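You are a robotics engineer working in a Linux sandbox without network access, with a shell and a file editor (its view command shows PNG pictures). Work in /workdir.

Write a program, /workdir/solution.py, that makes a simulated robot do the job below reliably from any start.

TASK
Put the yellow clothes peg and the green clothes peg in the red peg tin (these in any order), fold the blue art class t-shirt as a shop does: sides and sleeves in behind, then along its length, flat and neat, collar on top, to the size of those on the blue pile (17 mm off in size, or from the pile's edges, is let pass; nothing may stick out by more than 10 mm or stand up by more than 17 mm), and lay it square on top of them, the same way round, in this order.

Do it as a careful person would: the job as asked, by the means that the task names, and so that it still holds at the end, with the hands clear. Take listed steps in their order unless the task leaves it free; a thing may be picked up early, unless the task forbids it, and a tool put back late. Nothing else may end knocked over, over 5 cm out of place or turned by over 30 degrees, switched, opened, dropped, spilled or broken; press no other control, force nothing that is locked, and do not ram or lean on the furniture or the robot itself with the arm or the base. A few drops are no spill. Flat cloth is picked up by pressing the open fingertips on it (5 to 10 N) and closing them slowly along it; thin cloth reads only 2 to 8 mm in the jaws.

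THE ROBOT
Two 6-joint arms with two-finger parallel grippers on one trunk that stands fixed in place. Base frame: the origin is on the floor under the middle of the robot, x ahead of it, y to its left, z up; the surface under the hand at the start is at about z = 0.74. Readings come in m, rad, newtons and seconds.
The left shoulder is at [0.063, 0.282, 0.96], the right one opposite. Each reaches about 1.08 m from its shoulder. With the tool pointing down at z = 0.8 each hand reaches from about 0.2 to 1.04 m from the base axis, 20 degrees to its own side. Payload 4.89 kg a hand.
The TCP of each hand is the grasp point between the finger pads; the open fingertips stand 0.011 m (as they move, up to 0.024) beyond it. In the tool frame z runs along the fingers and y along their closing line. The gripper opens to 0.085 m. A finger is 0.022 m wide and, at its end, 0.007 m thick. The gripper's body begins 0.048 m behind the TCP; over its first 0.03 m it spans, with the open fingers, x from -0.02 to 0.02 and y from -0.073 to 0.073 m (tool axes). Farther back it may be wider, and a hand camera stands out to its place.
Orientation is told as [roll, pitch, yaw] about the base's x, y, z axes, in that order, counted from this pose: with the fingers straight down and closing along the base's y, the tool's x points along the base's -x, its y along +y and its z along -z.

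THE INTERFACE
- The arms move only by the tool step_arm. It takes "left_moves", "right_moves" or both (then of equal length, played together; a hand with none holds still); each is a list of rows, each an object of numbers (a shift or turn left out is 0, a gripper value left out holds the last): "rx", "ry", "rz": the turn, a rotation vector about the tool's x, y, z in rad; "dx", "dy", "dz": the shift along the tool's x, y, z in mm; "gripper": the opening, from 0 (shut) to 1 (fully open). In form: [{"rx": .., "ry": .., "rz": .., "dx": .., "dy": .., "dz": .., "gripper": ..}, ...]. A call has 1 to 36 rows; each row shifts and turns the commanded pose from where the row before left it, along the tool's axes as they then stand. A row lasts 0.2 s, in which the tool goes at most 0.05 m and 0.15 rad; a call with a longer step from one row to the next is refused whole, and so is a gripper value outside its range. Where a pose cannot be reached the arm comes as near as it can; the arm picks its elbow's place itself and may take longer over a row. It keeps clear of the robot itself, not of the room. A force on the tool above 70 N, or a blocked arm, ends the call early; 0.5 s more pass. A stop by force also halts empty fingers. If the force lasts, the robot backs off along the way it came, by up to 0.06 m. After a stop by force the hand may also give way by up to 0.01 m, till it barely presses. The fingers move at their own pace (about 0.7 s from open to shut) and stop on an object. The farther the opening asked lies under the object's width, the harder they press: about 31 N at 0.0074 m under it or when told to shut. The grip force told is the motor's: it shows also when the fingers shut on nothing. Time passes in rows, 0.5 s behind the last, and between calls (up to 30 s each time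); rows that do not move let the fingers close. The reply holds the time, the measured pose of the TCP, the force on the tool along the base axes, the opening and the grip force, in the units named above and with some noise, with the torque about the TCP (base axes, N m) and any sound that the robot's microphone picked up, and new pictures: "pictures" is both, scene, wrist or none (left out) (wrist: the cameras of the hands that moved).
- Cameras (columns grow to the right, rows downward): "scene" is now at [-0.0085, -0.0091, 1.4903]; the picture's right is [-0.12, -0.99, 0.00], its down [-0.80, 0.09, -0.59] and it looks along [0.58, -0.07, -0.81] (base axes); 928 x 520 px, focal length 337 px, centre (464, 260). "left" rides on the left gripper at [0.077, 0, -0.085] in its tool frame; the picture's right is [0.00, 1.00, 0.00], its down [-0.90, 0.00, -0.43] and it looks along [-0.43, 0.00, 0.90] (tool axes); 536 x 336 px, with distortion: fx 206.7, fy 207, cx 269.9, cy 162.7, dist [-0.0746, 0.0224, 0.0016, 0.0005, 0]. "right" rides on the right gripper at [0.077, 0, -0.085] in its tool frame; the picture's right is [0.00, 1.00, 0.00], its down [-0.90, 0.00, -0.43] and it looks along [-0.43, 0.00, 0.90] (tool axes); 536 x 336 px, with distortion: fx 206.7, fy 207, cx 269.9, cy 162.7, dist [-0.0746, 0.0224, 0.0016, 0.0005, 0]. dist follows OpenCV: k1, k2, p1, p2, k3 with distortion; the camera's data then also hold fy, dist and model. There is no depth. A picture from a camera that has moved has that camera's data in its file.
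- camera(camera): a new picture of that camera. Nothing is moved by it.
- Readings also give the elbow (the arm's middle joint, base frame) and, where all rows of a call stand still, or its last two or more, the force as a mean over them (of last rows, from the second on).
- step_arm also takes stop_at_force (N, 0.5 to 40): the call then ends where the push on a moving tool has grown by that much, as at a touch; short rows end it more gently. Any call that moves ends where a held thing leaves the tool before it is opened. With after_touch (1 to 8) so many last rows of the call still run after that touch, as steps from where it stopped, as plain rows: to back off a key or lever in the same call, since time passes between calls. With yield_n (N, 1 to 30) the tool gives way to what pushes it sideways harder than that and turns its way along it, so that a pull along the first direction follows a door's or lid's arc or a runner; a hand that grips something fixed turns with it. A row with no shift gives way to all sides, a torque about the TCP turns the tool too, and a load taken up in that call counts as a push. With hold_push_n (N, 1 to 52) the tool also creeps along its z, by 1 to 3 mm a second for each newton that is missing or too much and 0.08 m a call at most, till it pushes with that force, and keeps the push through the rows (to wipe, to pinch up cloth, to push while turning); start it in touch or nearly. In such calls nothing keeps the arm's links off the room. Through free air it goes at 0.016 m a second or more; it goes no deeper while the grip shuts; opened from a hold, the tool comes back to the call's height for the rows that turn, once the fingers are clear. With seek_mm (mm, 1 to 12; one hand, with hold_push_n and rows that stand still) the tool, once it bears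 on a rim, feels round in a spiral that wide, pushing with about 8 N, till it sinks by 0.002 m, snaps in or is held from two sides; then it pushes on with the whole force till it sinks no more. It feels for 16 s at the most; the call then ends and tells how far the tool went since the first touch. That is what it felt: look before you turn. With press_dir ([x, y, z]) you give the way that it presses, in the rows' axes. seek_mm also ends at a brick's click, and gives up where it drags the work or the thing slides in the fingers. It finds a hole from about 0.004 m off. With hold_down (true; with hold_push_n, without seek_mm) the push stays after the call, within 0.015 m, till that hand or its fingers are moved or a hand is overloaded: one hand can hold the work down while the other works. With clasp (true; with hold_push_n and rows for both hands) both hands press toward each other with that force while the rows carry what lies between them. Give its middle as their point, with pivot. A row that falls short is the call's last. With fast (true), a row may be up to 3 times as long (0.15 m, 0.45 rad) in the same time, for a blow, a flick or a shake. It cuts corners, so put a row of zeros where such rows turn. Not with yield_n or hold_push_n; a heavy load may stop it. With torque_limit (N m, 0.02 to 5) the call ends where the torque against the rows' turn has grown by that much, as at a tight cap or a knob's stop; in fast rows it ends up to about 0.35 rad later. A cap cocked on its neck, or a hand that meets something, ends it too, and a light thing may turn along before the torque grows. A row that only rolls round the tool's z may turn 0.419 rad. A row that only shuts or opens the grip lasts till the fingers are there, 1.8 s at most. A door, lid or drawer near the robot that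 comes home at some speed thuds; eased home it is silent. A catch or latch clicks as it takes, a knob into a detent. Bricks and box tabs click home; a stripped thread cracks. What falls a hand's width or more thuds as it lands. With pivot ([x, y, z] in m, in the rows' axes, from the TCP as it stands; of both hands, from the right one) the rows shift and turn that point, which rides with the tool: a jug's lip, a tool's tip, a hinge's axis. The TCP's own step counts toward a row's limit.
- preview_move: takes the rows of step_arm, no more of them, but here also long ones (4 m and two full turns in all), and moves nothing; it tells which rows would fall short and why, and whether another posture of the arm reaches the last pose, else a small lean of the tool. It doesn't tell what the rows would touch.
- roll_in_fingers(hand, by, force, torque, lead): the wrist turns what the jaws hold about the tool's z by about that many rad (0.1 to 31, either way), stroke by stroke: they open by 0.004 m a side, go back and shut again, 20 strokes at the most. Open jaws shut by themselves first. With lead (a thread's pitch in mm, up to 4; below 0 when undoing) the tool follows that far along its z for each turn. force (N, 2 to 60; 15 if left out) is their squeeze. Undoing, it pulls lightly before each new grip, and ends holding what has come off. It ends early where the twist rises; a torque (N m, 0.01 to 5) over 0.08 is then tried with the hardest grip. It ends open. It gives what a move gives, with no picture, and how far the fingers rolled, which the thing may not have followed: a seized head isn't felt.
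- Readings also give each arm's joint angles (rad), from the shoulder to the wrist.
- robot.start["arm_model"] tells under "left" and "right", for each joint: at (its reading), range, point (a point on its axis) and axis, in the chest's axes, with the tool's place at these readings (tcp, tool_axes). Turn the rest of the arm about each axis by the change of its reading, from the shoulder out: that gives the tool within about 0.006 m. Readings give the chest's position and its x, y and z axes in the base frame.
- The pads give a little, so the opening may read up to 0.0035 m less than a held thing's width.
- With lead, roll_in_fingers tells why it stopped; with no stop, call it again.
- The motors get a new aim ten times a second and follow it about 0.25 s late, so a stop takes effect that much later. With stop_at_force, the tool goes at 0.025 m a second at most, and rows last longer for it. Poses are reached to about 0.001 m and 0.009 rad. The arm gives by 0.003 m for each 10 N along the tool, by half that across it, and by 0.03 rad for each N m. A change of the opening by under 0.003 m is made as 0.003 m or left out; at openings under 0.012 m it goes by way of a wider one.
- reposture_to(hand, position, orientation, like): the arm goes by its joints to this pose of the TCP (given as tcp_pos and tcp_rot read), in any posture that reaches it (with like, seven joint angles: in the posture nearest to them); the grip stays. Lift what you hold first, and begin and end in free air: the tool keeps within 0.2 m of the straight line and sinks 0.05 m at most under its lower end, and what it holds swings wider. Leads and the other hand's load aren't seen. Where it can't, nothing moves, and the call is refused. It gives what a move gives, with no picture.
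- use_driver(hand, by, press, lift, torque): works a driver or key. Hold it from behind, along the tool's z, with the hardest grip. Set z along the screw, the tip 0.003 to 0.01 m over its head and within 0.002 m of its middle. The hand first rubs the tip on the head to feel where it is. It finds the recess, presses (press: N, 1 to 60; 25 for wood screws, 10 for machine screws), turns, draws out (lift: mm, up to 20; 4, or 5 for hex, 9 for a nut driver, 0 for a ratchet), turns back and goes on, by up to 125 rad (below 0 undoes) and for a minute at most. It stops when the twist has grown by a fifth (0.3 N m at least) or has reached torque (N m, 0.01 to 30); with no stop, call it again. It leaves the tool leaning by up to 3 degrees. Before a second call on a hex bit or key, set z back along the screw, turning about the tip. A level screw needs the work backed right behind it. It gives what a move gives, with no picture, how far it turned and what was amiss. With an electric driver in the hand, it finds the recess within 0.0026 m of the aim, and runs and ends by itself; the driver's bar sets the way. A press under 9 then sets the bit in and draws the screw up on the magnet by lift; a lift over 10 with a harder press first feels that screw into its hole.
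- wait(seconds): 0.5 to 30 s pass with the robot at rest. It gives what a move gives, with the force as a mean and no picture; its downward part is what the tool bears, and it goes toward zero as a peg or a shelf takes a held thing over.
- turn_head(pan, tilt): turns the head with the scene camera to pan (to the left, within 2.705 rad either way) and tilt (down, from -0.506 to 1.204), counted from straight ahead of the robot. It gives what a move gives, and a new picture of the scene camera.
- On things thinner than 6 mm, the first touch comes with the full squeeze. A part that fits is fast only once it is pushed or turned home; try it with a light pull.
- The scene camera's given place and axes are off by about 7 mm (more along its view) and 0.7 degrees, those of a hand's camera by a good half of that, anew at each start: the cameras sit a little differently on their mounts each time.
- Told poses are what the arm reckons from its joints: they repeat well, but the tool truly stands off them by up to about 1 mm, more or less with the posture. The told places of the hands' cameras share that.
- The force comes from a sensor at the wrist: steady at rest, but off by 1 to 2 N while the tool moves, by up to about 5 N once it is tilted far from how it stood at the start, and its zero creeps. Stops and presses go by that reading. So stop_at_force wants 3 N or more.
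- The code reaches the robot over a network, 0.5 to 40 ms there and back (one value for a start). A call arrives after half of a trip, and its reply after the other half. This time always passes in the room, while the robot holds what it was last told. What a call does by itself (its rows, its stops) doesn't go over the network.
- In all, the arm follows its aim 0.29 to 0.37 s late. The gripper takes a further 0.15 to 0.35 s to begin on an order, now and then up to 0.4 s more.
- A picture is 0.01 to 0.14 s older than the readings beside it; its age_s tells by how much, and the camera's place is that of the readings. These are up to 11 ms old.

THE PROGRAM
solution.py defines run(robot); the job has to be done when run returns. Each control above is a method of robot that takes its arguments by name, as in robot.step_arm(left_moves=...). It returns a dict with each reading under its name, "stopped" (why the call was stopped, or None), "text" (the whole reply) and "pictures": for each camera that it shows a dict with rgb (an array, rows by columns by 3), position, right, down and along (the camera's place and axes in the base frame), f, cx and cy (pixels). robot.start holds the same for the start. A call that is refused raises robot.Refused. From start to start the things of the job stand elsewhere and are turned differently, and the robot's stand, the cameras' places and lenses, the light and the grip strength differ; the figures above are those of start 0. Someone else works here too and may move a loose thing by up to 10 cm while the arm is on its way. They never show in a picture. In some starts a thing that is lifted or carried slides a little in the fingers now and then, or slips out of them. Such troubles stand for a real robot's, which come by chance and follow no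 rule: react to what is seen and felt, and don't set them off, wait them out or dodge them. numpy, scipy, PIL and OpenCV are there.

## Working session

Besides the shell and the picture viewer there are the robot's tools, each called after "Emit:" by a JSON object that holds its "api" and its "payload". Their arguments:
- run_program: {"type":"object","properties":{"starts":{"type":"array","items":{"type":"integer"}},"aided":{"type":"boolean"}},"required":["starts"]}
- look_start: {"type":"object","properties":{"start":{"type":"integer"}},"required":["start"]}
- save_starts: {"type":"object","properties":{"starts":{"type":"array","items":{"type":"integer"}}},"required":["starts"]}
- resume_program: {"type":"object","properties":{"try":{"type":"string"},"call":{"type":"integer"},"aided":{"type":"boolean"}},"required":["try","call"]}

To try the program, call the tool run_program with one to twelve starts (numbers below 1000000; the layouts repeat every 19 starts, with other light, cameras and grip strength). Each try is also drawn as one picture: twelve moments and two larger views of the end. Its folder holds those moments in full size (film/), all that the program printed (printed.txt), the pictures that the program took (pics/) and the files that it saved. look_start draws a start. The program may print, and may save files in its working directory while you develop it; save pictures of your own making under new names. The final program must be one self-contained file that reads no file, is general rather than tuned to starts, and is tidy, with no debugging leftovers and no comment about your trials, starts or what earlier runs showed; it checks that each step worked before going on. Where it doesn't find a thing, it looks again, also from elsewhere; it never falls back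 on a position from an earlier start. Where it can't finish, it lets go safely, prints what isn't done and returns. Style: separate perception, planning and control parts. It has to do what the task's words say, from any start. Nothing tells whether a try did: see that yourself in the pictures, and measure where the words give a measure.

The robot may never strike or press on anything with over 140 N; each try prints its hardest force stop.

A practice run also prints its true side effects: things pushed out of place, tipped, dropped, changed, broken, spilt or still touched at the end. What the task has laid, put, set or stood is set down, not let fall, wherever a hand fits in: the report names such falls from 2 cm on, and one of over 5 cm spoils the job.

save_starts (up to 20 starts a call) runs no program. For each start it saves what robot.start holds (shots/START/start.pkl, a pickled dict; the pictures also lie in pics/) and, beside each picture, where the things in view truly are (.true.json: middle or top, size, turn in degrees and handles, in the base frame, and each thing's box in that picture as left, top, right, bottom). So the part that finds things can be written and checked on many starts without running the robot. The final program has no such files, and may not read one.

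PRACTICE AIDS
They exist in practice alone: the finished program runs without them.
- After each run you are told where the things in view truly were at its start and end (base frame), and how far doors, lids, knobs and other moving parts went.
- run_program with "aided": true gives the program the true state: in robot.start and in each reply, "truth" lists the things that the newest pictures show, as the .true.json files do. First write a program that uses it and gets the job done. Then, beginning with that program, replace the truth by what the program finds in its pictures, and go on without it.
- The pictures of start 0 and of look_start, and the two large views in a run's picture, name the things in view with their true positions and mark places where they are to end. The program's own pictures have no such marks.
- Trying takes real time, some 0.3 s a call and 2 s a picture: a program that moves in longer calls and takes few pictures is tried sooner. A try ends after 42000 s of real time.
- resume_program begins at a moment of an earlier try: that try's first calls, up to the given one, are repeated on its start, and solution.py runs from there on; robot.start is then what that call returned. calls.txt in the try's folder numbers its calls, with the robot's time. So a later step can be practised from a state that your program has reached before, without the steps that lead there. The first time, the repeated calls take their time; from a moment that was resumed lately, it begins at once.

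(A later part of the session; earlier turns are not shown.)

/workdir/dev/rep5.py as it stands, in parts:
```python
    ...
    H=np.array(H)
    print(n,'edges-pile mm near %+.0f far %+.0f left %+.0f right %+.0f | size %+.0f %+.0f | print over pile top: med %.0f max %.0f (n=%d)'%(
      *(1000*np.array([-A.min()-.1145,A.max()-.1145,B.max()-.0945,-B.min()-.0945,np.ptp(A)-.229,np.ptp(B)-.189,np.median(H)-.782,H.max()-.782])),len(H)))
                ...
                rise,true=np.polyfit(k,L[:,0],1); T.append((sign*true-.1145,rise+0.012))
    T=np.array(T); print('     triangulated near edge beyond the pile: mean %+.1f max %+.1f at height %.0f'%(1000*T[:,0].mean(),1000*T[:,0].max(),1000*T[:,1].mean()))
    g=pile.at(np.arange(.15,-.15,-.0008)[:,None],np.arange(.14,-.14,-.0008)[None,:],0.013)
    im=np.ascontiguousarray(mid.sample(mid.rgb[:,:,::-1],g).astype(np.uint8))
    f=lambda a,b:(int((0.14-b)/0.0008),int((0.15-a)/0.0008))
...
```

Emit:
{"api": "run_program", "payload": {"starts": [1170,1171,1172,1173,1174,1175,1176,1177,1178,1179,1180,1181]}}

```text
start 1170: the program ran to its end; ended at 286 s after 146 calls; force stops 0; side effects: none; picture: runs/041_start1170/film.png
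truly, at the start (base frame, m): yellow clothes peg middle [0.5, 0.255, 0.748], turned -71.0 degrees; peg tin top [0.81, -0.345, 0.744], turned -90.0 degrees; green clothes peg middle [0.636, 0.276, 0.748], turned 42.0 degrees; blue art class t-shirt middle [0.706, 0.061, 0.742], its own corners (two of the hem, then the upper outer ends) [[0.458, 0.202, 0.742], [0.493, -0.129, 0.742], [0.847, -0.178, 0.743], [0.794, 0.324, 0.743]], the middle of its top edge [0.908, 0.082, 0.742], 100% lying open; folded blue t-shirt middle [0.582, -0.332, 0.771], turned -96.0 degrees; folded blue t-shirt middle [0.592, -0.335, 0.75], turned -99.0 degrees; red peg tin middle [0.81, -0.345, 0.757], turned -90.0 degrees
truly, at the end (base frame, m): yellow clothes peg middle [0.799, -0.345, 0.752], turned 89.0 degrees; peg tin top [0.808, -0.345, 0.744], turned -90.0 degrees; green clothes peg middle [0.818, -0.35, 0.752], turned -92.0 degrees; blue art class t-shirt middle [0.572, -0.326, 0.795], its own corners (two of the hem, then the upper outer ends) [[0.663, -0.302, 0.789], [0.647, -0.329, 0.794], [0.642, -0.28, 0.796], [0.612, -0.37, 0.795]], the middle of its top edge [0.689, -0.335, 0.783], 28% lying open; folded blue t-shirt middle [0.582, -0.332, 0.771], turned -96.0 degrees; folded blue t-shirt middle [0.592, -0.335, 0.75], turned -99.0 degrees; red peg tin middle [0.808, -0.345, 0.757], turned -90.0 degrees
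Done: the pegs are in the tin and the t-shirt lies folded on the pile.

start 1171: the program ran to its end; ended at 360 s after 181 calls; force stops 0; side effects: none; picture: runs/041_start1171/film.png
truly, at the start (base frame, m): yellow clothes peg middle [0.591, 0.359, 0.748], turned -179.0 degrees; peg tin top [0.71, -0.295, 0.744], turned -90.0 degrees; green clothes peg middle [0.629, 0.466, 0.748], turned -10.0 degrees; blue art class t-shirt middle [0.576, 0.111, 0.742], its own corners (two of the hem, then the upper outer ends) [[0.329, 0.253, 0.742], [0.363, -0.078, 0.743], [0.715, -0.128, 0.743], [0.663, 0.372, 0.744]], the middle of its top edge [0.778, 0.131, 0.742], 100% lying open; folded blue t-shirt middle [0.497, -0.233, 0.771], turned -100.0 degrees; folded blue t-shirt middle [0.507, -0.235, 0.75], turned -102.0 degrees; red peg tin middle [0.71, -0.295, 0.757], turned -90.0 degrees
truly, at the end (base frame, m): yellow clothes peg middle [0.699, -0.308, 0.752], turned 89.0 degrees; peg tin top [0.71, -0.295, 0.744], turned -89.0 degrees; green clothes peg middle [0.731, -0.296, 0.753], turned -90.0 degrees; blue art class t-shirt middle [0.486, -0.234, 0.792], its own corners (two of the hem, then the upper outer ends) [[0.59, -0.217, 0.792], [0.571, -0.266, 0.795], [0.555, -0.208, 0.795], [0.514, -0.294, 0.8]], the middle of its top edge [0.594, -0.261, 0.783], 28% lying open; red peg tin middle [0.71, -0.295, 0.757], turned -89.0 degrees; folded blue t-shirt middle [0.497, -0.233, 0.771], turned -100.0 degrees; folded blue t-shirt middle [0.507, -0.235, 0.75], turned -102.0 degrees
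Done: the pegs are in the tin and the t-shirt lies folded on the pile.

start 1172: the program ran to its end; ended at 352 s after 186 calls; force stops 0; side effects: none; picture: runs/041_start1172/film.png
truly, at the start (base frame, m): yellow clothes peg middle [0.618, 0.427, 0.748], turned -30.0 degrees; peg tin top [0.86, -0.245, 0.744], turned -90.0 degrees; green clothes peg middle [0.777, 0.455, 0.748], turned -95.0 degrees; blue art class t-shirt middle [0.767, 0.151, 0.742], its own corners (two of the hem, then the upper outer ends) [[0.526, 0.303, 0.742], [0.546, -0.029, 0.742], [0.897, -0.093, 0.743], [0.866, 0.41, 0.743]], the middle of its top edge [0.97, 0.164, 0.742], 100% lying open; folded blue t-shirt middle [0.618, -0.23, 0.771], turned -86.0 degrees; folded blue t-shirt middle [0.63, -0.224, 0.75], turned -89.0 degrees
truly, at the end (base frame, m): yellow clothes peg middle [0.848, -0.236, 0.752], turned 89.0 degrees; peg tin top [0.858, -0.245, 0.744], turned -90.0 degrees; green clothes peg middle [0.879, -0.239, 0.753], turned -92.0 degrees; blue art class t-shirt middle [0.602, -0.232, 0.793], its own corners (two of the hem, then the upper outer ends) [[0.691, -0.209, 0.792], [0.68, -0.247, 0.793], [0.669, -0.212, 0.792], [0.657, -0.268, 0.806]], the middle of its top edge [0.717, -0.218, 0.783], 29% lying open; folded blue t-shirt middle [0.618, -0.23, 0.771], turned -86.0 degrees; folded blue t-shirt middle [0.63, -0.224, 0.75], turned -89.0 degrees
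Done: the pegs are in the tin and the t-shirt lies folded on the pile.

start 1173: the program ran to its end; ended at 344 s after 166 calls; force stops 0; side effects: none; picture: runs/041_start1173/film.png
truly, at the start (base frame, m): yellow clothes peg middle [0.464, 0.34, 0.748], turned -134.0 degrees; peg tin top [0.76, -0.395, 0.744], turned -90.0 degrees; green clothes peg middle [0.573, 0.289, 0.748], turned -35.0 degrees; blue art class t-shirt middle [0.713, 0.001, 0.742], its own corners (two of the hem, then the upper outer ends) [[0.465, 0.142, 0.742], [0.501, -0.189, 0.742], [0.854, -0.238, 0.743], [0.8, 0.264, 0.743]], the middle of its top edge [0.915, 0.022, 0.742], 100% lying open; folded blue t-shirt middle [0.54, -0.374, 0.771], turned -87.0 degrees; folded blue t-shirt middle [0.552, -0.368, 0.75], turned -89.0 degrees; red peg tin middle [0.76, -0.395, 0.757], turned -90.0 degrees
truly, at the end (base frame, m): yellow clothes peg middle [0.744, -0.397, 0.752], turned 90.0 degrees; peg tin top [0.757, -0.395, 0.744], turned -90.0 degrees; green clothes peg middle [0.773, -0.394, 0.753], turned -99.0 degrees; blue art class t-shirt middle [0.532, -0.379, 0.793], its own corners (two of the hem, then the upper outer ends) [[0.615, -0.358, 0.789], [0.611, -0.396, 0.788], [0.599, -0.354, 0.797], [0.582, -0.427, 0.801]], the middle of its top edge [0.648, -0.371, 0.783], 29% lying open; folded blue t-shirt middle [0.54, -0.374, 0.771], turned -87.0 degrees; folded blue t-shirt middle [0.552, -0.368, 0.75], turned -89.0 degrees; red peg tin middle [0.757, -0.395, 0.757], turned -90.0 degrees
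Done: the pegs are in the tin and the t-shirt lies folded on the pile.

start 1174: the program ran to its end; ended at 286 s after 146 calls; force stops 0; side effects: none; picture: runs/041_start1174/film.png
truly, at the start (base frame, m): yellow clothes peg middle [0.452, 0.235, 0.748], turned -132.0 degrees; peg tin top [0.76, -0.445, 0.744], turned -90.0 degrees; green clothes peg middle [0.621, 0.254, 0.748], turned -119.0 degrees; blue art class t-shirt middle [0.656, -0.039, 0.742], its own corners (two of the hem, then the upper outer ends) [[0.408, 0.102, 0.742], [0.443, -0.229, 0.742], [0.797, -0.278, 0.743], [0.744, 0.224, 0.743]], the middle of its top edge [0.858, -0.018, 0.742], 100% lying open; folded blue t-shirt middle [0.549, -0.477, 0.771], turned -92.0 degrees; folded blue t-shirt middle [0.559, -0.476, 0.75], turned -95.0 degrees; red peg tin middle [0.76, -0.445, 0.757], turned -90.0 degrees
truly, at the end (base frame, m): yellow clothes peg middle [0.751, -0.448, 0.752], turned 90.0 degrees; peg tin top [0.76, -0.446, 0.744], turned -89.0 degrees; green clothes peg middle [0.779, -0.447, 0.753], turned 91.0 degrees; blue art class t-shirt middle [0.538, -0.479, 0.795], its own corners (two of the hem, then the upper outer ends) [[0.632, -0.453, 0.791], [0.625, -0.502, 0.786], [0.599, -0.444, 0.797], [0.58, -0.521, 0.804]], the middle of its top edge [0.652, -0.486, 0.783], 28% lying open; folded blue t-shirt middle [0.549, -0.477, 0.771], turned -92.0 degrees; folded blue t-shirt middle [0.559, -0.476, 0.75], turned -95.0 degrees; red peg tin middle [0.76, -0.446, 0.757], turned -89.0 degrees
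Done: the pegs are in the tin and the t-shirt lies folded on the pile.

start 1175: the program ran to its end; ended at 312 s after 161 calls; force stops 0; side effects: none; picture: runs/041_start1175/film.png
truly, at the start (base frame, m): yellow clothes peg middle [0.562, 0.35, 0.748], turned 58.0 degrees; peg tin top [0.86, -0.345, 0.744], turned -90.0 degrees; green clothes peg middle [0.738, 0.412, 0.748], turned 3.0 degrees; blue art class t-shirt middle [0.756, 0.061, 0.742], its own corners (two of the hem, then the upper outer ends) [[0.508, 0.202, 0.742], [0.543, -0.129, 0.742], [0.897, -0.178, 0.743], [0.844, 0.324, 0.743]], the middle of its top edge [0.958, 0.082, 0.742], 100% lying open; folded blue t-shirt middle [0.643, -0.368, 0.771], turned -74.0 degrees; folded blue t-shirt middle [0.653, -0.356, 0.75], turned -77.0 degrees; red peg tin middle [0.86, -0.345, 0.757], turned -90.0 degrees
truly, at the end (base frame, m): yellow clothes peg middle [0.848, -0.349, 0.752], turned -90.0 degrees; peg tin top [0.859, -0.345, 0.744], turned -90.0 degrees; green clothes peg middle [0.877, -0.348, 0.753], turned -87.0 degrees; blue art class t-shirt middle [0.635, -0.371, 0.794], its own corners (two of the hem, then the upper outer ends) [[0.706, -0.329, 0.798], [0.728, -0.356, 0.789], [0.68, -0.316, 0.792], [0.683, -0.396, 0.797]], the middle of its top edge [0.743, -0.346, 0.783], 28% lying open; folded blue t-shirt middle [0.643, -0.368, 0.771], turned -74.0 degrees; folded blue t-shirt middle [0.653, -0.356, 0.75], turned -77.0 degrees
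Done: the pegs are in the tin and the t-shirt lies folded on the pile.

start 1176: the program ran to its end; ended at 326 s after 176 calls; force stops 0; side effects: none; picture: runs/041_start1176/film.png
truly, at the start (base frame, m): yellow clothes peg middle [0.678, 0.374, 0.748], turned 95.0 degrees; peg tin top [0.86, -0.345, 0.744], turned -90.0 degrees; green clothes peg middle [0.841, 0.404, 0.748], turned -154.0 degrees; blue art class t-shirt middle [0.793, 0.045, 0.742], its own corners (two of the hem, then the upper outer ends) [[0.548, 0.19, 0.742], [0.577, -0.141, 0.742], [0.929, -0.197, 0.742], [0.885, 0.306, 0.743]], the middle of its top edge [0.995, 0.062, 0.742], 100% lying open; folded blue t-shirt middle [0.658, -0.315, 0.771], turned -86.0 degrees; folded blue t-shirt middle [0.67, -0.308, 0.75], turned -89.0 degrees
truly, at the end (base frame, m): yellow clothes peg middle [0.851, -0.348, 0.752], turned -89.0 degrees; peg tin top [0.86, -0.345, 0.744], turned -89.0 degrees; green clothes peg middle [0.869, -0.348, 0.752], turned 90.0 degrees; blue art class t-shirt middle [0.65, -0.315, 0.794], its own corners (two of the hem, then the upper outer ends) [[0.735, -0.279, 0.793], [0.737, -0.32, 0.794], [0.702, -0.279, 0.791], [0.697, -0.358, 0.797]], the middle of its top edge [0.764, -0.313, 0.783], 27% lying open; folded blue t-shirt middle [0.658, -0.315, 0.771], turned -86.0 degrees; folded blue t-shirt middle [0.67, -0.308, 0.75], turned -89.0 degrees
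Done: the pegs are in the tin and the t-shirt lies folded on the pile.

start 1177: the program ran to its end; ended at 329 s after 176 calls; force stops 0; side effects: none; picture: runs/041_start1177/film.png
truly, at the start (base frame, m): yellow clothes peg middle [0.634, 0.398, 0.748], turned 44.0 degrees; peg tin top [0.86, -0.245, 0.744], turned -90.0 degrees; green clothes peg middle [0.744, 0.507, 0.748], turned 52.0 degrees; blue art class t-shirt middle [0.756, 0.161, 0.742], its own corners (two of the hem, then the upper outer ends) [[0.508, 0.302, 0.742], [0.543, -0.029, 0.742], [0.897, -0.078, 0.743], [0.844, 0.424, 0.743]], the middle of its top edge [0.958, 0.182, 0.742], 100% lying open; folded blue t-shirt middle [0.641, -0.238, 0.771], turned -105.0 degrees; folded blue t-shirt middle [0.65, -0.237, 0.75], turned -108.0 degrees; red peg tin middle [0.86, -0.245, 0.757], turned -90.0 degrees
truly, at the end (base frame, m): yellow clothes peg middle [0.851, -0.243, 0.752], turned 89.0 degrees; peg tin top [0.86, -0.245, 0.744], turned -91.0 degrees; green clothes peg middle [0.877, -0.239, 0.753], turned 88.0 degrees; blue art class t-shirt middle [0.636, -0.235, 0.794], its own corners (two of the hem, then the upper outer ends) [[0.744, -0.222, 0.788], [0.72, -0.267, 0.792], [0.704, -0.199, 0.794], [0.664, -0.291, 0.796]], the middle of its top edge [0.745, -0.262, 0.783], 28% lying open; folded blue t-shirt middle [0.641, -0.238, 0.771], turned -105.0 degrees; folded blue t-shirt middle [0.65, -0.237, 0.75], turned -108.0 degrees
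Done: the pegs are in the tin and the t-shirt lies folded on the pile.

start 1178: the program ran to its end; ended at 283 s after 146 calls; force stops 0; side effects: none; picture: runs/041_start1178/film.png
truly, at the start (base frame, m): yellow clothes peg middle [0.54, 0.363, 0.748], turned -123.0 degrees; peg tin top [0.71, -0.445, 0.744], turned -90.0 degrees; green clothes peg middle [0.496, 0.155, 0.748], turned 21.0 degrees; blue art class t-shirt middle [0.606, -0.039, 0.742], its own corners (two of the hem, then the upper outer ends) [[0.358, 0.102, 0.742], [0.393, -0.229, 0.742], [0.747, -0.278, 0.743], [0.694, 0.224, 0.743]], the middle of its top edge [0.808, -0.018, 0.742], 100% lying open; folded blue t-shirt middle [0.494, -0.389, 0.771], turned -82.0 degrees; folded blue t-shirt middle [0.506, -0.379, 0.75], turned -85.0 degrees; red peg tin middle [0.71, -0.445, 0.757], turned -90.0 degrees
truly, at the end (base frame, m): yellow clothes peg middle [0.725, -0.451, 0.752], turned 92.0 degrees; peg tin top [0.712, -0.445, 0.744], turned -89.0 degrees; green clothes peg middle [0.703, -0.445, 0.752], turned -88.0 degrees; blue art class t-shirt middle [0.486, -0.392, 0.793], its own corners (two of the hem, then the upper outer ends) [[0.579, -0.342, 0.793], [0.577, -0.402, 0.792], [0.545, -0.346, 0.793], [0.533, -0.436, 0.802]], the middle of its top edge [0.597, -0.383, 0.783], 28% lying open; folded blue t-shirt middle [0.494, -0.389, 0.771], turned -82.0 degrees; folded blue t-shirt middle [0.506, -0.379, 0.75], turned -85.0 degrees; red peg tin middle [0.712, -0.445, 0.757], turned -89.0 degrees
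Done: the pegs are in the tin and the t-shirt lies folded on the pile.

start 1179: the program ran to its end; ended at 292 s after 146 calls; force stops 0; side effects: none; picture: runs/041_start1179/film.png
truly, at the start (base frame, m): yellow clothes peg middle [0.49, 0.319, 0.748], turned -61.0 degrees; peg tin top [0.81, -0.445, 0.744], turned -90.0 degrees; green clothes peg middle [0.647, 0.219, 0.748], turned 124.0 degrees; blue art class t-shirt middle [0.706, -0.039, 0.742], its own corners (two of the hem, then the upper outer ends) [[0.458, 0.102, 0.742], [0.493, -0.229, 0.742], [0.847, -0.278, 0.743], [0.794, 0.224, 0.743]], the middle of its top edge [0.908, -0.018, 0.742], 100% lying open; folded blue t-shirt middle [0.584, -0.368, 0.771], turned -95.0 degrees; folded blue t-shirt middle [0.594, -0.371, 0.75], turned -98.0 degrees; red peg tin middle [0.81, -0.445, 0.757], turned -90.0 degrees
truly, at the end (base frame, m): yellow clothes peg middle [0.797, -0.448, 0.752], turned 89.0 degrees; peg tin top [0.808, -0.446, 0.744], turned -90.0 degrees; green clothes peg middle [0.822, -0.447, 0.753], turned -88.0 degrees; blue art class t-shirt middle [0.568, -0.371, 0.794], its own corners (two of the hem, then the upper outer ends) [[0.656, -0.351, 0.791], [0.661, -0.399, 0.787], [0.63, -0.336, 0.797], [0.609, -0.423, 0.806]], the middle of its top edge [0.68, -0.384, 0.784], 28% lying open; folded blue t-shirt middle [0.581, -0.368, 0.771], turned -95.0 degrees; folded blue t-shirt middle [0.591, -0.37, 0.75], turned -98.0 degrees; red peg tin middle [0.808, -0.446, 0.757], turned -90.0 degrees
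Done: the pegs are in the tin and the t-shirt lies folded on the pile.

start 1180: the program ran to its end; ended at 344 s after 176 calls; force stops 0; side effects: none; picture: runs/041_start1180/film.png
truly, at the start (base frame, m): yellow clothes peg middle [0.624, 0.39, 0.748], turned -131.0 degrees; peg tin top [0.81, -0.345, 0.744], turned -90.0 degrees; green clothes peg middle [0.783, 0.415, 0.748], turned -69.0 degrees; blue art class t-shirt middle [0.732, 0.047, 0.742], its own corners (two of the hem, then the upper outer ends) [[0.48, 0.18, 0.742], [0.526, -0.15, 0.742], [0.88, -0.187, 0.743], [0.811, 0.313, 0.743]], the middle of its top edge [0.933, 0.075, 0.742], 100% lying open; folded blue t-shirt middle [0.611, -0.296, 0.771], turned -80.0 degrees; folded blue t-shirt middle [0.622, -0.284, 0.75], turned -83.0 degrees; red peg tin middle [0.81, -0.345, 0.757], turned -90.0 degrees
truly, at the end (base frame, m): yellow clothes peg middle [0.803, -0.347, 0.752], turned 90.0 degrees; peg tin top [0.812, -0.345, 0.744], turned -90.0 degrees; green clothes peg middle [0.833, -0.345, 0.753], turned -93.0 degrees; blue art class t-shirt middle [0.598, -0.298, 0.794], its own corners (two of the hem, then the upper outer ends) [[0.692, -0.253, 0.792], [0.689, -0.285, 0.792], [0.645, -0.245, 0.793], [0.65, -0.342, 0.8]], the middle of its top edge [0.707, -0.287, 0.783], 27% lying open; folded blue t-shirt middle [0.611, -0.296, 0.771], turned -80.0 degrees; folded blue t-shirt middle [0.622, -0.284, 0.75], turned -83.0 degrees; red peg tin middle [0.812, -0.345, 0.757], turned -90.0 degrees
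Done: the pegs are in the tin and the t-shirt lies folded on the pile.

start 1181: the program ran to its end; ended at 331 s after 171 calls; force stops 0; side effects: none; picture: runs/041_start1181/film.png
truly, at the start (base frame, m): yellow clothes peg middle [0.534, 0.413, 0.748], turned -97.0 degrees; peg tin top [0.86, -0.295, 0.744], turned -90.0 degrees; green clothes peg middle [0.816, 0.453, 0.748], turned 172.0 degrees; blue art class t-shirt middle [0.784, 0.099, 0.742], its own corners (two of the hem, then the upper outer ends) [[0.539, 0.244, 0.742], [0.568, -0.087, 0.742], [0.92, -0.143, 0.743], [0.876, 0.36, 0.743]], the middle of its top edge [0.986, 0.116, 0.742], 100% lying open; folded blue t-shirt middle [0.627, -0.307, 0.771], turned -93.0 degrees; folded blue t-shirt middle [0.637, -0.306, 0.75], turned -95.0 degrees; red peg tin middle [0.86, -0.295, 0.757], turned -90.0 degrees
truly, at the end (base frame, m): yellow clothes peg middle [0.851, -0.302, 0.752], turned 91.0 degrees; peg tin top [0.859, -0.295, 0.744], turned -89.0 degrees; green clothes peg middle [0.878, -0.298, 0.753], turned 88.0 degrees; blue art class t-shirt middle [0.619, -0.307, 0.794], its own corners (two of the hem, then the upper outer ends) [[0.716, -0.276, 0.788], [0.704, -0.324, 0.79], [0.683, -0.272, 0.793], [0.663, -0.361, 0.8]], the middle of its top edge [0.733, -0.32, 0.783], 28% lying open; folded blue t-shirt middle [0.627, -0.307, 0.771], turned -93.0 degrees; folded blue t-shirt middle [0.637, -0.306, 0.75], turned -95.0 degrees
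Done: the pegs are in the tin and the t-shirt lies folded on the pile.
```

```bash
cd /workdir && export OMP_NUM_THREADS=1 && cmp solution.py dev/solution_v5.py && sed -i 's/mid.sample(mid.rgb\[:,:,::-1\],g).astype/mid.sample(mid.rgb[:,:,::-1],g).clip(0,255).astype/' dev/rep5.py && python dev/rep5.py 041 "1170:0.582,-0.332,-96 1171:0.497,-0.233,-100 1172:0.618,-0.23,-86 1173:0.54,-0.374,-87 1174:0.549,-0.477,-92 1175:0.643,-0.368,-74 1176:0.658,-0.315,-86 1177:0.641,-0.238,-105 1178:0.494,-0.389,-82 1179:0.581,-0.368,-95 1180:0.611,-0.296,-80 1181:0.627,-0.307,-93" | paste - - | sed 's/ \+/ /g; s/triangulated near edge beyond the pile/tri/; s/print over pile top/top/'; for d in runs/041_*; do echo -n "$(grep -c turn_head $d/calls.txt) "; done
```

```text
1170 edges-pile mm near +5 far +8 left +6 right -8 | size +13 -2 | top: med 24 max 30 (n=38)	 tri: mean +1.9 max +4.9 at height 16
1171 edges-pile mm near +4 far -1 left -3 right +6 | size +3 +3 | top: med 20 max 26 (n=40)	 tri: mean +1.2 max +4.1 at height 13
1172 edges-pile mm near +13 far -3 left +6 right +2 | size +11 +8 | top: med 20 max 30 (n=40)	 tri: mean +6.3 max +8.5 at height 22
1173 edges-pile mm near +2 far +4 left -4 right +5 | size +6 +1 | top: med 20 max 30 (n=33)	 tri: mean -2.3 max +1.7 at height 20
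1174 edges-pile mm near +5 far +0 left -0 right +2 | size +5 +1 | top: med 23 max 32 (n=40)	 tri: mean +0.6 max +4.5 at height 14
1175 edges-pile mm near +2 far +3 left +2 right +1 | size +4 +3 | top: med 23 max 28 (n=32)	 tri: mean -2.0 max +1.3 at height 16
1176 edges-pile mm near +1 far +5 left -1 right +0 | size +5 -1 | top: med 23 max 31 (n=36)	 tri: mean -2.3 max -0.2 at height 13
1177 edges-pile mm near -1 far +5 left +5 right -3 | size +4 +2 | top: med 22 max 27 (n=40)	 tri: mean -2.9 max -0.1 at height 12
1178 edges-pile mm near +2 far +1 left -1 right +2 | size +4 +1 | top: med 22 max 30 (n=32)	 tri: mean -1.6 max +1.5 at height 17
1179 edges-pile mm near +6 far -3 left -4 right +6 | size +3 +2 | top: med 21 max 32 (n=32)	 tri: mean +1.8 max +5.0 at height 16
1180 edges-pile mm near +5 far -2 left -1 right +3 | size +2 +2 | top: med 23 max 32 (n=40)	 tri: mean +1.0 max +3.6 at height 16
1181 edges-pile mm near +1 far +4 left -0 right +3 | size +6 +3 | top: med 24 max 30 (n=37)	 tri: mean -1.4 max -0.1 at height 15
6 6 6 6 6 6 6 6 6 6 6 6 
```

View /workdir/view/a.png

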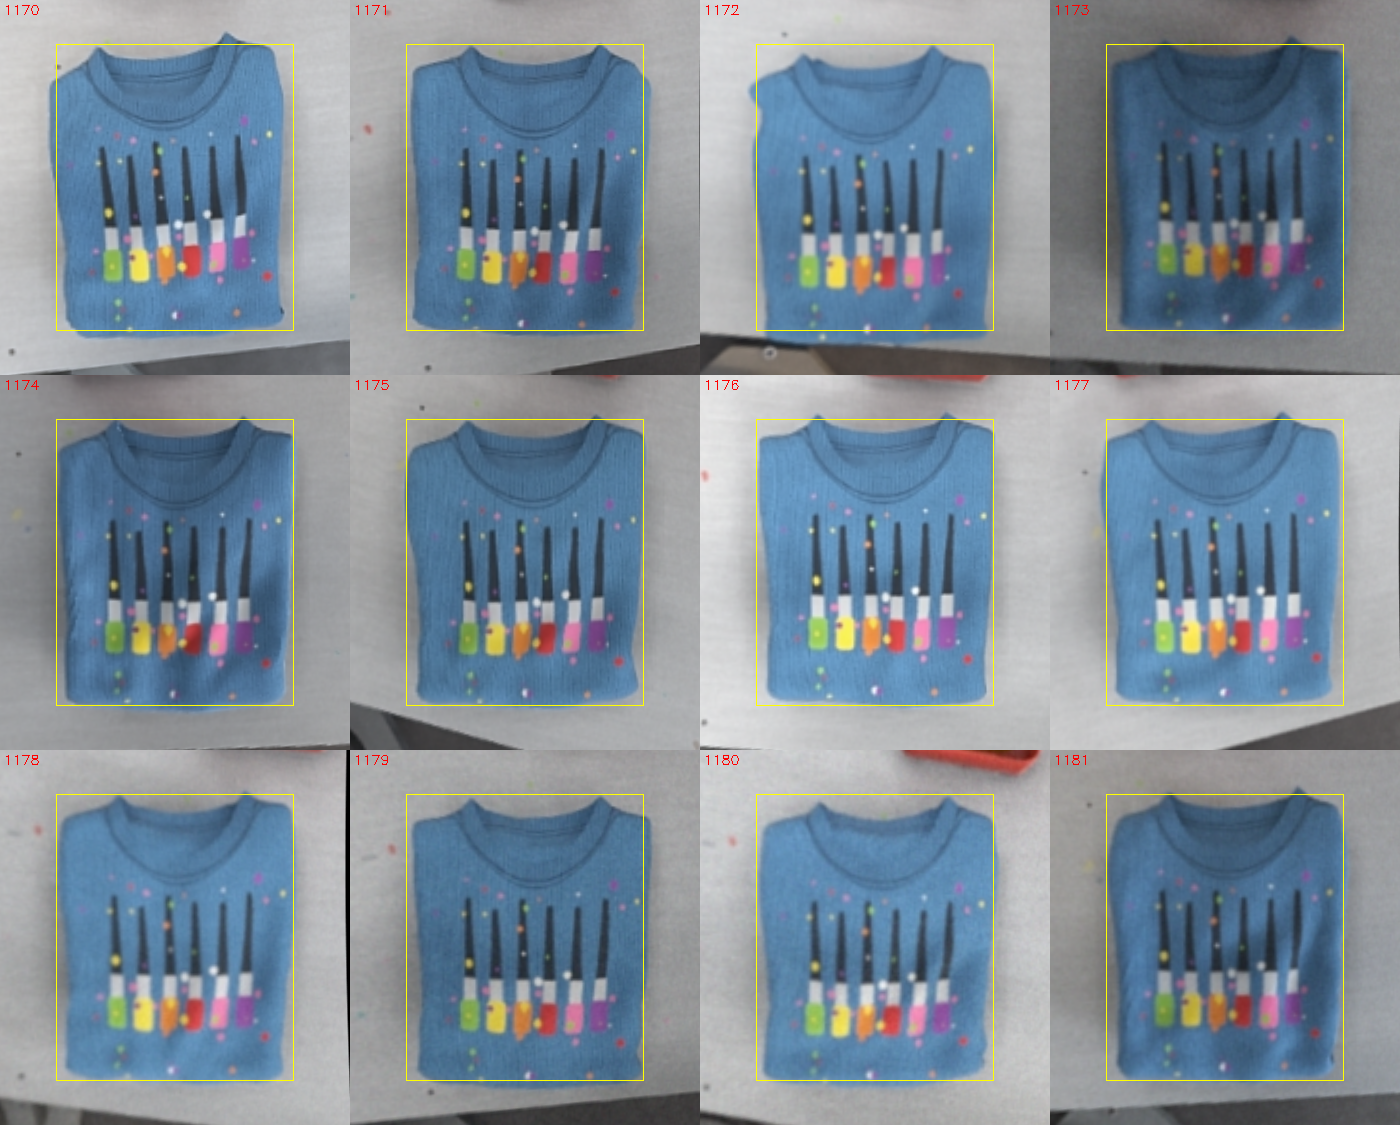

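Emit:
{"api": "run_program", "payload": {"starts": [1182,1183,1184,1185,1186,1187,1188,1189,1190,1191,1192,1193]}}

```text
start 1182: the program ran to its end; ended at 312 s after 164 calls; force stops 0; side effects: none; picture: runs/042_start1182/film.png
truly, at the start (base frame, m): yellow clothes peg middle [0.643, 0.248, 0.748], turned 174.0 degrees; peg tin top [0.86, -0.395, 0.744], turned -90.0 degrees; green clothes peg middle [0.752, 0.34, 0.748], turned -152.0 degrees; blue art class t-shirt middle [0.756, 0.011, 0.742], its own corners (two of the hem, then the upper outer ends) [[0.508, 0.152, 0.742], [0.543, -0.179, 0.742], [0.897, -0.228, 0.743], [0.844, 0.274, 0.743]], the middle of its top edge [0.958, 0.032, 0.742], 100% lying open; folded blue t-shirt middle [0.622, -0.405, 0.771], turned -93.0 degrees; folded blue t-shirt middle [0.632, -0.405, 0.75], turned -96.0 degrees; red peg tin middle [0.86, -0.395, 0.757], turned -90.0 degrees
truly, at the end (base frame, m): yellow clothes peg middle [0.851, -0.397, 0.752], turned 91.0 degrees; peg tin top [0.862, -0.395, 0.744], turned -89.0 degrees; green clothes peg middle [0.881, -0.396, 0.753], turned 89.0 degrees; blue art class t-shirt middle [0.609, -0.404, 0.794], its own corners (two of the hem, then the upper outer ends) [[0.699, -0.375, 0.784], [0.699, -0.429, 0.796], [0.674, -0.382, 0.794], [0.652, -0.453, 0.798]], the middle of its top edge [0.724, -0.414, 0.783], 29% lying open; folded blue t-shirt middle [0.619, -0.405, 0.771], turned -94.0 degrees; folded blue t-shirt middle [0.629, -0.405, 0.75], turned -96.0 degrees; red peg tin middle [0.862, -0.395, 0.757], turned -89.0 degrees
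Done: the pegs are in the tin and the t-shirt lies folded on the pile.

start 1183: the program ran to its end; ended at 355 s after 186 calls; force stops 0; side effects: none; picture: runs/042_start1183/film.png
truly, at the start (base frame, m): yellow clothes peg middle [0.629, 0.566, 0.748], turned -178.0 degrees; peg tin top [0.81, -0.245, 0.744], turned -90.0 degrees; green clothes peg middle [0.861, 0.486, 0.748], turned 175.0 degrees; blue art class t-shirt middle [0.756, 0.175, 0.742], its own corners (two of the hem, then the upper outer ends) [[0.505, 0.309, 0.742], [0.549, -0.021, 0.742], [0.903, -0.06, 0.743], [0.836, 0.44, 0.743]], the middle of its top edge [0.957, 0.202, 0.742], 100% lying open; folded blue t-shirt middle [0.58, -0.187, 0.771], turned -97.0 degrees; folded blue t-shirt middle [0.59, -0.191, 0.75], turned -100.0 degrees; red peg tin middle [0.81, -0.245, 0.757], turned -90.0 degrees
truly, at the end (base frame, m): yellow clothes peg middle [0.788, -0.24, 0.752], turned -88.0 degrees; peg tin top [0.811, -0.244, 0.744], turned -91.0 degrees; green clothes peg middle [0.816, -0.242, 0.752], turned -86.0 degrees; blue art class t-shirt middle [0.568, -0.183, 0.793], its own corners (two of the hem, then the upper outer ends) [[0.669, -0.151, 0.783], [0.663, -0.22, 0.787], [0.631, -0.154, 0.791], [0.612, -0.234, 0.796]], the middle of its top edge [0.681, -0.2, 0.783], 28% lying open; folded blue t-shirt middle [0.58, -0.187, 0.771], turned -97.0 degrees
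Done: the pegs are in the tin and the t-shirt lies folded on the pile.

start 1184: the program ran to its end; ended at 329 s after 176 calls; force stops 0; side effects: none; picture: runs/042_start1184/film.png
truly, at the start (base frame, m): yellow clothes peg middle [0.572, 0.443, 0.748], turned 107.0 degrees; peg tin top [0.81, -0.245, 0.744], turned -90.0 degrees; green clothes peg middle [0.76, 0.544, 0.748], turned 133.0 degrees; blue art class t-shirt middle [0.761, 0.158, 0.742], its own corners (two of the hem, then the upper outer ends) [[0.513, 0.298, 0.742], [0.549, -0.033, 0.742], [0.903, -0.081, 0.743], [0.847, 0.421, 0.743]], the middle of its top edge [0.963, 0.18, 0.742], 100% lying open; folded blue t-shirt middle [0.579, -0.262, 0.771], turned -83.0 degrees; folded blue t-shirt middle [0.59, -0.253, 0.75], turned -86.0 degrees; red peg tin middle [0.81, -0.245, 0.757], turned -90.0 degrees
truly, at the end (base frame, m): yellow clothes peg middle [0.803, -0.244, 0.752], turned 88.0 degrees; peg tin top [0.812, -0.244, 0.744], turned -91.0 degrees; green clothes peg middle [0.827, -0.241, 0.753], turned -93.0 degrees; blue art class t-shirt middle [0.565, -0.265, 0.793], its own corners (two of the hem, then the upper outer ends) [[0.663, -0.217, 0.785], [0.657, -0.285, 0.795], [0.612, -0.224, 0.791], [0.621, -0.304, 0.805]], the middle of its top edge [0.681, -0.259, 0.784], 27% lying open; folded blue t-shirt middle [0.576, -0.262, 0.771], turned -83.0 degrees; folded blue t-shirt middle [0.587, -0.252, 0.75], turned -85.0 degrees
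Done: the pegs are in the tin and the t-shirt lies folded on the pile.

start 1185: the program ran to its end; ended at 326 s after 182 calls; force stops 0; side effects: none; picture: runs/042_start1185/film.png
truly, at the start (base frame, m): yellow clothes peg middle [0.677, 0.308, 0.748], turned -7.0 degrees; peg tin top [0.91, -0.345, 0.744], turned -90.0 degrees; green clothes peg middle [0.738, 0.432, 0.748], turned 124.0 degrees; blue art class t-shirt middle [0.797, 0.049, 0.742], its own corners (two of the hem, then the upper outer ends) [[0.543, 0.179, 0.742], [0.593, -0.151, 0.742], [0.949, -0.183, 0.743], [0.872, 0.316, 0.743]], the middle of its top edge [0.998, 0.08, 0.742], 100% lying open; folded blue t-shirt middle [0.676, -0.256, 0.771], turned -95.0 degrees; folded blue t-shirt middle [0.686, -0.258, 0.75], turned -98.0 degrees
truly, at the end (base frame, m): yellow clothes peg middle [0.892, -0.348, 0.752], turned -90.0 degrees; peg tin top [0.908, -0.345, 0.744], turned -90.0 degrees; green clothes peg middle [0.915, -0.344, 0.752], turned 92.0 degrees; blue art class t-shirt middle [0.668, -0.255, 0.794], its own corners (two of the hem, then the upper outer ends) [[0.751, -0.24, 0.783], [0.753, -0.281, 0.788], [0.732, -0.219, 0.799], [0.701, -0.3, 0.795]], the middle of its top edge [0.782, -0.259, 0.783], 28% lying open; folded blue t-shirt middle [0.676, -0.256, 0.771], turned -95.0 degrees; folded blue t-shirt middle [0.686, -0.258, 0.75], turned -98.0 degrees
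Done: the pegs are in the tin and the t-shirt lies folded on the pile.

start 1186: the program ran to its end; ended at 308 s after 161 calls; force stops 0; side effects: none; picture: runs/042_start1186/film.png
truly, at the start (base frame, m): yellow clothes peg middle [0.65, 0.241, 0.748], turned -93.0 degrees; peg tin top [0.91, -0.395, 0.744], turned -90.0 degrees; green clothes peg middle [0.788, 0.31, 0.748], turned 137.0 degrees; blue art class t-shirt middle [0.806, 0.011, 0.742], its own corners (two of the hem, then the upper outer ends) [[0.558, 0.152, 0.742], [0.593, -0.179, 0.742], [0.947, -0.228, 0.743], [0.894, 0.274, 0.743]], the middle of its top edge [1.008, 0.032, 0.742], 100% lying open; folded blue t-shirt middle [0.691, -0.342, 0.771], turned -75.0 degrees; folded blue t-shirt middle [0.701, -0.329, 0.75], turned -78.0 degrees; red peg tin middle [0.91, -0.395, 0.757], turned -90.0 degrees
truly, at the end (base frame, m): yellow clothes peg middle [0.897, -0.397, 0.752], turned 90.0 degrees; peg tin top [0.907, -0.395, 0.744], turned -90.0 degrees; green clothes peg middle [0.928, -0.392, 0.753], turned 89.0 degrees; blue art class t-shirt middle [0.682, -0.345, 0.794], its own corners (two of the hem, then the upper outer ends) [[0.761, -0.287, 0.792], [0.77, -0.334, 0.791], [0.723, -0.285, 0.792], [0.749, -0.364, 0.805]], the middle of its top edge [0.792, -0.322, 0.783], 28% lying open; folded blue t-shirt middle [0.691, -0.342, 0.771], turned -75.0 degrees; folded blue t-shirt middle [0.701, -0.329, 0.75], turned -78.0 degrees
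Done: the pegs are in the tin and the t-shirt lies folded on the pile.

start 1187: the program ran to its end; ended at 362 s after 181 calls; force stops 0; side effects: none; picture: runs/042_start1187/film.png
truly, at the start (base frame, m): yellow clothes peg middle [0.636, 0.382, 0.748], turned 61.0 degrees; peg tin top [0.91, -0.295, 0.744], turned -90.0 degrees; green clothes peg middle [0.815, 0.398, 0.748], turned -35.0 degrees; blue art class t-shirt middle [0.852, 0.112, 0.742], its own corners (two of the hem, then the upper outer ends) [[0.615, 0.27, 0.742], [0.627, -0.063, 0.742], [0.976, -0.136, 0.743], [0.957, 0.369, 0.743]], the middle of its top edge [1.055, 0.12, 0.742], 100% lying open; folded blue t-shirt middle [0.68, -0.21, 0.771], turned -82.0 degrees; folded blue t-shirt middle [0.691, -0.199, 0.75], turned -85.0 degrees
truly, at the end (base frame, m): yellow clothes peg middle [0.897, -0.305, 0.752], turned -89.0 degrees; peg tin top [0.907, -0.295, 0.744], turned -90.0 degrees; green clothes peg middle [0.927, -0.301, 0.753], turned -87.0 degrees; blue art class t-shirt middle [0.667, -0.214, 0.793], its own corners (two of the hem, then the upper outer ends) [[0.756, -0.164, 0.789], [0.764, -0.221, 0.793], [0.722, -0.167, 0.795], [0.721, -0.251, 0.8]], the middle of its top edge [0.777, -0.201, 0.784], 28% lying open; folded blue t-shirt middle [0.677, -0.211, 0.771], turned -82.0 degrees
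Done: the pegs are in the tin and the t-shirt lies folded on the pile.

start 1188: the program ran to its end; ended at 341 s after 171 calls; force stops 0; side effects: none; picture: runs/042_start1188/film.png
truly, at the start (base frame, m): yellow clothes peg middle [0.534, 0.378, 0.748], turned 156.0 degrees; peg tin top [0.81, -0.395, 0.744], turned -90.0 degrees; green clothes peg middle [0.497, 0.225, 0.748], turned 22.0 degrees; blue art class t-shirt middle [0.706, 0.011, 0.742], its own corners (two of the hem, then the upper outer ends) [[0.458, 0.152, 0.742], [0.493, -0.179, 0.742], [0.847, -0.228, 0.743], [0.794, 0.274, 0.743]], the middle of its top edge [0.908, 0.032, 0.742], 100% lying open; folded blue t-shirt middle [0.586, -0.313, 0.771], turned -83.0 degrees; folded blue t-shirt middle [0.598, -0.304, 0.75], turned -86.0 degrees; red peg tin middle [0.81, -0.395, 0.757], turned -90.0 degrees
truly, at the end (base frame, m): yellow clothes peg middle [0.831, -0.403, 0.753], turned 91.0 degrees; peg tin top [0.81, -0.395, 0.744], turned -90.0 degrees; green clothes peg middle [0.8, -0.395, 0.752], turned -90.0 degrees; blue art class t-shirt middle [0.576, -0.318, 0.793], its own corners (two of the hem, then the upper outer ends) [[0.654, -0.286, 0.792], [0.665, -0.325, 0.789], [0.633, -0.285, 0.798], [0.63, -0.363, 0.804]], the middle of its top edge [0.692, -0.315, 0.783], 28% lying open; folded blue t-shirt middle [0.586, -0.313, 0.771], turned -83.0 degrees; folded blue t-shirt middle [0.598, -0.304, 0.75], turned -86.0 degrees; red peg tin middle [0.81, -0.395, 0.757], turned -90.0 degrees
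Done: the pegs are in the tin and the t-shirt lies folded on the pile.

start 1189: the program ran to its end; ended at 314 s after 156 calls; force stops 0; side effects: none; picture: runs/042_start1189/film.png
truly, at the start (base frame, m): yellow clothes peg middle [0.5, 0.255, 0.748], turned -71.0 degrees; peg tin top [0.81, -0.345, 0.744], turned -90.0 degrees; green clothes peg middle [0.636, 0.276, 0.748], turned 42.0 degrees; blue art class t-shirt middle [0.706, 0.061, 0.742], its own corners (two of the hem, then the upper outer ends) [[0.458, 0.202, 0.742], [0.493, -0.129, 0.742], [0.847, -0.178, 0.743], [0.794, 0.324, 0.743]], the middle of its top edge [0.908, 0.082, 0.742], 100% lying open; folded blue t-shirt middle [0.582, -0.332, 0.771], turned -96.0 degrees; folded blue t-shirt middle [0.592, -0.335, 0.75], turned -99.0 degrees; red peg tin middle [0.81, -0.345, 0.757], turned -90.0 degrees
truly, at the end (base frame, m): yellow clothes peg middle [0.8, -0.347, 0.752], turned 89.0 degrees; peg tin top [0.812, -0.345, 0.744], turned -89.0 degrees; green clothes peg middle [0.819, -0.349, 0.752], turned -90.0 degrees; blue art class t-shirt middle [0.568, -0.334, 0.794], its own corners (two of the hem, then the upper outer ends) [[0.662, -0.314, 0.79], [0.656, -0.365, 0.791], [0.631, -0.292, 0.791], [0.606, -0.376, 0.8]], the middle of its top edge [0.681, -0.359, 0.784], 28% lying open; folded blue t-shirt middle [0.58, -0.332, 0.771], turned -96.0 degrees; folded blue t-shirt middle [0.59, -0.334, 0.75], turned -98.0 degrees; red peg tin middle [0.812, -0.345, 0.757], turned -89.0 degrees
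Done: the pegs are in the tin and the t-shirt lies folded on the pile.

start 1190: the program ran to its end; ended at 299 s after 161 calls; force stops 0; side effects: none; picture: runs/042_start1190/film.png
truly, at the start (base frame, m): yellow clothes peg middle [0.591, 0.358, 0.748], turned -179.0 degrees; peg tin top [0.71, -0.295, 0.744], turned -90.0 degrees; green clothes peg middle [0.629, 0.466, 0.748], turned -10.0 degrees; blue art class t-shirt middle [0.576, 0.111, 0.742], its own corners (two of the hem, then the upper outer ends) [[0.329, 0.253, 0.742], [0.363, -0.078, 0.743], [0.715, -0.128, 0.743], [0.663, 0.371, 0.744]], the middle of its top edge [0.778, 0.131, 0.742], 100% lying open; folded blue t-shirt middle [0.497, -0.233, 0.771], turned -100.0 degrees; folded blue t-shirt middle [0.507, -0.236, 0.75], turned -102.0 degrees; red peg tin middle [0.71, -0.295, 0.757], turned -90.0 degrees
truly, at the end (base frame, m): yellow clothes peg middle [0.701, -0.305, 0.752], turned 90.0 degrees; peg tin top [0.71, -0.295, 0.744], turned -90.0 degrees; green clothes peg middle [0.719, -0.298, 0.752], turned -90.0 degrees; blue art class t-shirt middle [0.485, -0.234, 0.794], its own corners (two of the hem, then the upper outer ends) [[0.569, -0.221, 0.785], [0.571, -0.267, 0.788], [0.552, -0.215, 0.8], [0.511, -0.282, 0.797]], the middle of its top edge [0.598, -0.256, 0.783], 28% lying open; red peg tin middle [0.71, -0.295, 0.757], turned -90.0 degrees; folded blue t-shirt middle [0.497, -0.233, 0.771], turned -100.0 degrees; folded blue t-shirt middle [0.507, -0.236, 0.75], turned -102.0 degrees
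Done: the pegs are in the tin and the t-shirt lies folded on the pile.

start 1191: the program ran to its end; ended at 335 s after 176 calls; force stops 0; side effects: none; picture: runs/042_start1191/film.png
truly, at the start (base frame, m): yellow clothes peg middle [0.618, 0.427, 0.748], turned -30.0 degrees; peg tin top [0.86, -0.245, 0.744], turned -90.0 degrees; green clothes peg middle [0.777, 0.455, 0.748], turned -95.0 degrees; blue art class t-shirt middle [0.767, 0.151, 0.742], its own corners (two of the hem, then the upper outer ends) [[0.526, 0.303, 0.742], [0.546, -0.029, 0.742], [0.897, -0.093, 0.743], [0.866, 0.41, 0.743]], the middle of its top edge [0.97, 0.164, 0.742], 100% lying open; folded blue t-shirt middle [0.618, -0.23, 0.771], turned -86.0 degrees; folded blue t-shirt middle [0.63, -0.224, 0.75], turned -89.0 degrees
truly, at the end (base frame, m): yellow clothes peg middle [0.85, -0.237, 0.752], turned 89.0 degrees; peg tin top [0.86, -0.245, 0.744], turned -90.0 degrees; green clothes peg middle [0.882, -0.237, 0.753], turned -94.0 degrees; blue art class t-shirt middle [0.609, -0.233, 0.794], its own corners (two of the hem, then the upper outer ends) [[0.707, -0.176, 0.788], [0.704, -0.244, 0.792], [0.667, -0.185, 0.792], [0.652, -0.278, 0.801]], the middle of its top edge [0.724, -0.23, 0.784], 28% lying open; folded blue t-shirt middle [0.618, -0.23, 0.771], turned -86.0 degrees; folded blue t-shirt middle [0.63, -0.224, 0.75], turned -89.0 degrees
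Done: the pegs are in the tin and the t-shirt lies folded on the pile.

start 1192: the program ran to its end; ended at 296 s after 151 calls; force stops 0; side effects: none; picture: runs/042_start1192/film.png
truly, at the start (base frame, m): yellow clothes peg middle [0.464, 0.34, 0.748], turned -134.0 degrees; peg tin top [0.76, -0.395, 0.744], turned -90.0 degrees; green clothes peg middle [0.573, 0.289, 0.748], turned -35.0 degrees; blue art class t-shirt middle [0.713, 0.001, 0.742], its own corners (two of the hem, then the upper outer ends) [[0.465, 0.142, 0.742], [0.501, -0.189, 0.742], [0.854, -0.238, 0.743], [0.8, 0.264, 0.743]], the middle of its top edge [0.915, 0.022, 0.742], 100% lying open; folded blue t-shirt middle [0.54, -0.374, 0.771], turned -87.0 degrees; folded blue t-shirt middle [0.552, -0.368, 0.75], turned -89.0 degrees; red peg tin middle [0.76, -0.395, 0.757], turned -90.0 degrees
truly, at the end (base frame, m): yellow clothes peg middle [0.745, -0.399, 0.752], turned 91.0 degrees; peg tin top [0.758, -0.395, 0.744], turned -89.0 degrees; green clothes peg middle [0.771, -0.393, 0.753], turned -95.0 degrees; blue art class t-shirt middle [0.524, -0.378, 0.796], its own corners (two of the hem, then the upper outer ends) [[0.599, -0.365, 0.789], [0.588, -0.378, 0.787], [0.582, -0.363, 0.794], [0.57, -0.419, 0.804]], the middle of its top edge [0.643, -0.371, 0.783], 27% lying open; folded blue t-shirt middle [0.54, -0.374, 0.771], turned -87.0 degrees; folded blue t-shirt middle [0.552, -0.368, 0.75], turned -89.0 degrees; red peg tin middle [0.758, -0.395, 0.757], turned -89.0 degrees
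Done: the pegs are in the tin and the t-shirt lies folded on the pile.

start 1193: the program ran to its end; ended at 294 s after 146 calls; force stops 0; side effects: none; picture: runs/042_start1193/film.png
truly, at the start (base frame, m): yellow clothes peg middle [0.452, 0.235, 0.748], turned -132.0 degrees; peg tin top [0.76, -0.445, 0.744], turned -90.0 degrees; green clothes peg middle [0.621, 0.254, 0.748], turned -119.0 degrees; blue art class t-shirt middle [0.656, -0.039, 0.742], its own corners (two of the hem, then the upper outer ends) [[0.408, 0.102, 0.742], [0.443, -0.229, 0.742], [0.797, -0.278, 0.743], [0.744, 0.224, 0.743]], the middle of its top edge [0.858, -0.018, 0.742], 100% lying open; folded blue t-shirt middle [0.549, -0.477, 0.771], turned -92.0 degrees; folded blue t-shirt middle [0.559, -0.476, 0.75], turned -95.0 degrees; red peg tin middle [0.76, -0.445, 0.757], turned -90.0 degrees
truly, at the end (base frame, m): yellow clothes peg middle [0.752, -0.446, 0.752], turned 91.0 degrees; peg tin top [0.761, -0.446, 0.744], turned -89.0 degrees; green clothes peg middle [0.781, -0.443, 0.753], turned 89.0 degrees; blue art class t-shirt middle [0.54, -0.477, 0.794], its own corners (two of the hem, then the upper outer ends) [[0.63, -0.45, 0.79], [0.634, -0.497, 0.794], [0.602, -0.441, 0.798], [0.59, -0.522, 0.803]], the middle of its top edge [0.654, -0.486, 0.783], 29% lying open; folded blue t-shirt middle [0.549, -0.477, 0.771], turned -92.0 degrees; folded blue t-shirt middle [0.559, -0.476, 0.75], turned -95.0 degrees; red peg tin middle [0.761, -0.446, 0.757], turned -89.0 degrees
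Done: the pegs are in the tin and the t-shirt lies folded on the pile.
```

```bash
cd /workdir && export OMP_NUM_THREADS=1 && python dev/rep5.py 042 "1182:0.619,-0.405,-94 1183:0.58,-0.187,-97 1184:0.576,-0.262,-83 1185:0.676,-0.256,-95 1186:0.691,-0.342,-75 1187:0.677,-0.211,-82 1188:0.586,-0.313,-83 1189:0.58,-0.332,-96 1190:0.497,-0.233,-100 1191:0.618,-0.23,-86 1192:0.54,-0.374,-87 1193:0.549,-0.477,-92" | paste - - | sed 's/ \+/ /g; s/triangulated near edge beyond the pile/tri/; s/print over pile top/top/'; for d in runs/042_*; do echo -n "$(grep -c turn_head $d/calls.txt) "; done
```

```text
1182 edges-pile mm near +4 far +3 left +1 right +4 | size +7 +5 | top: med 24 max 29 (n=36)	 tri: mean -0.4 max +3.8 at height 16
1183 edges-pile mm near +8 far -2 left +8 right +2 | size +6 +9 | top: med 21 max 26 (n=41)	 tri: mean +6.1 max +8.0 at height 11
1184 edges-pile mm near +4 far +2 left -0 right +2 | size +6 +1 | top: med 17 max 27 (n=39)	 tri: mean +0.2 max +2.8 at height 14
1185 edges-pile mm near +2 far +5 left -0 right -1 | size +8 -1 | top: med 26 max 33 (n=37)	 tri: mean -1.8 max +1.0 at height 16
1186 edges-pile mm near +4 far +1 left +3 right +2 | size +5 +6 | top: med 21 max 31 (n=38)	 tri: mean -0.1 max +3.3 at height 17
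1187 edges-pile mm near +4 far +0 left +4 right +6 | size +4 +10 | top: med 22 max 27 (n=42)	 tri: mean +1.4 max +4.1 at height 13
1188 edges-pile mm near +5 far +1 left -3 right +6 | size +7 +4 | top: med 22 max 29 (n=35)	 tri: mean +0.4 max +4.0 at height 19
1189 edges-pile mm near +4 far +1 left -6 right +4 | size +5 -2 | top: med 22 max 52 (n=41)	 tri: mean +0.3 max +3.6 at height 13
1190 edges-pile mm near +8 far -0 left -7 right +1 | size +8 -6 | top: med 25 max 31 (n=34)	 tri: mean +1.5 max +4.6 at height 22
1191 edges-pile mm near +3 far +3 left -3 right +3 | size +6 -0 | top: med 22 max 28 (n=44)	 tri: mean +1.0 max +2.7 at height 15
1192 edges-pile mm near +11 far -1 left -7 right -3 | size +10 -10 | top: med 24 max 35 (n=31)	 tri: mean +7.1 max +9.6 at height 18
1193 edges-pile mm near +4 far +3 left +2 right +4 | size +8 +6 | top: med 23 max 29 (n=38)	 tri: mean +1.6 max +3.7 at height 12
6 6 6 6 6 6 6 6 6 6 6 6 
```

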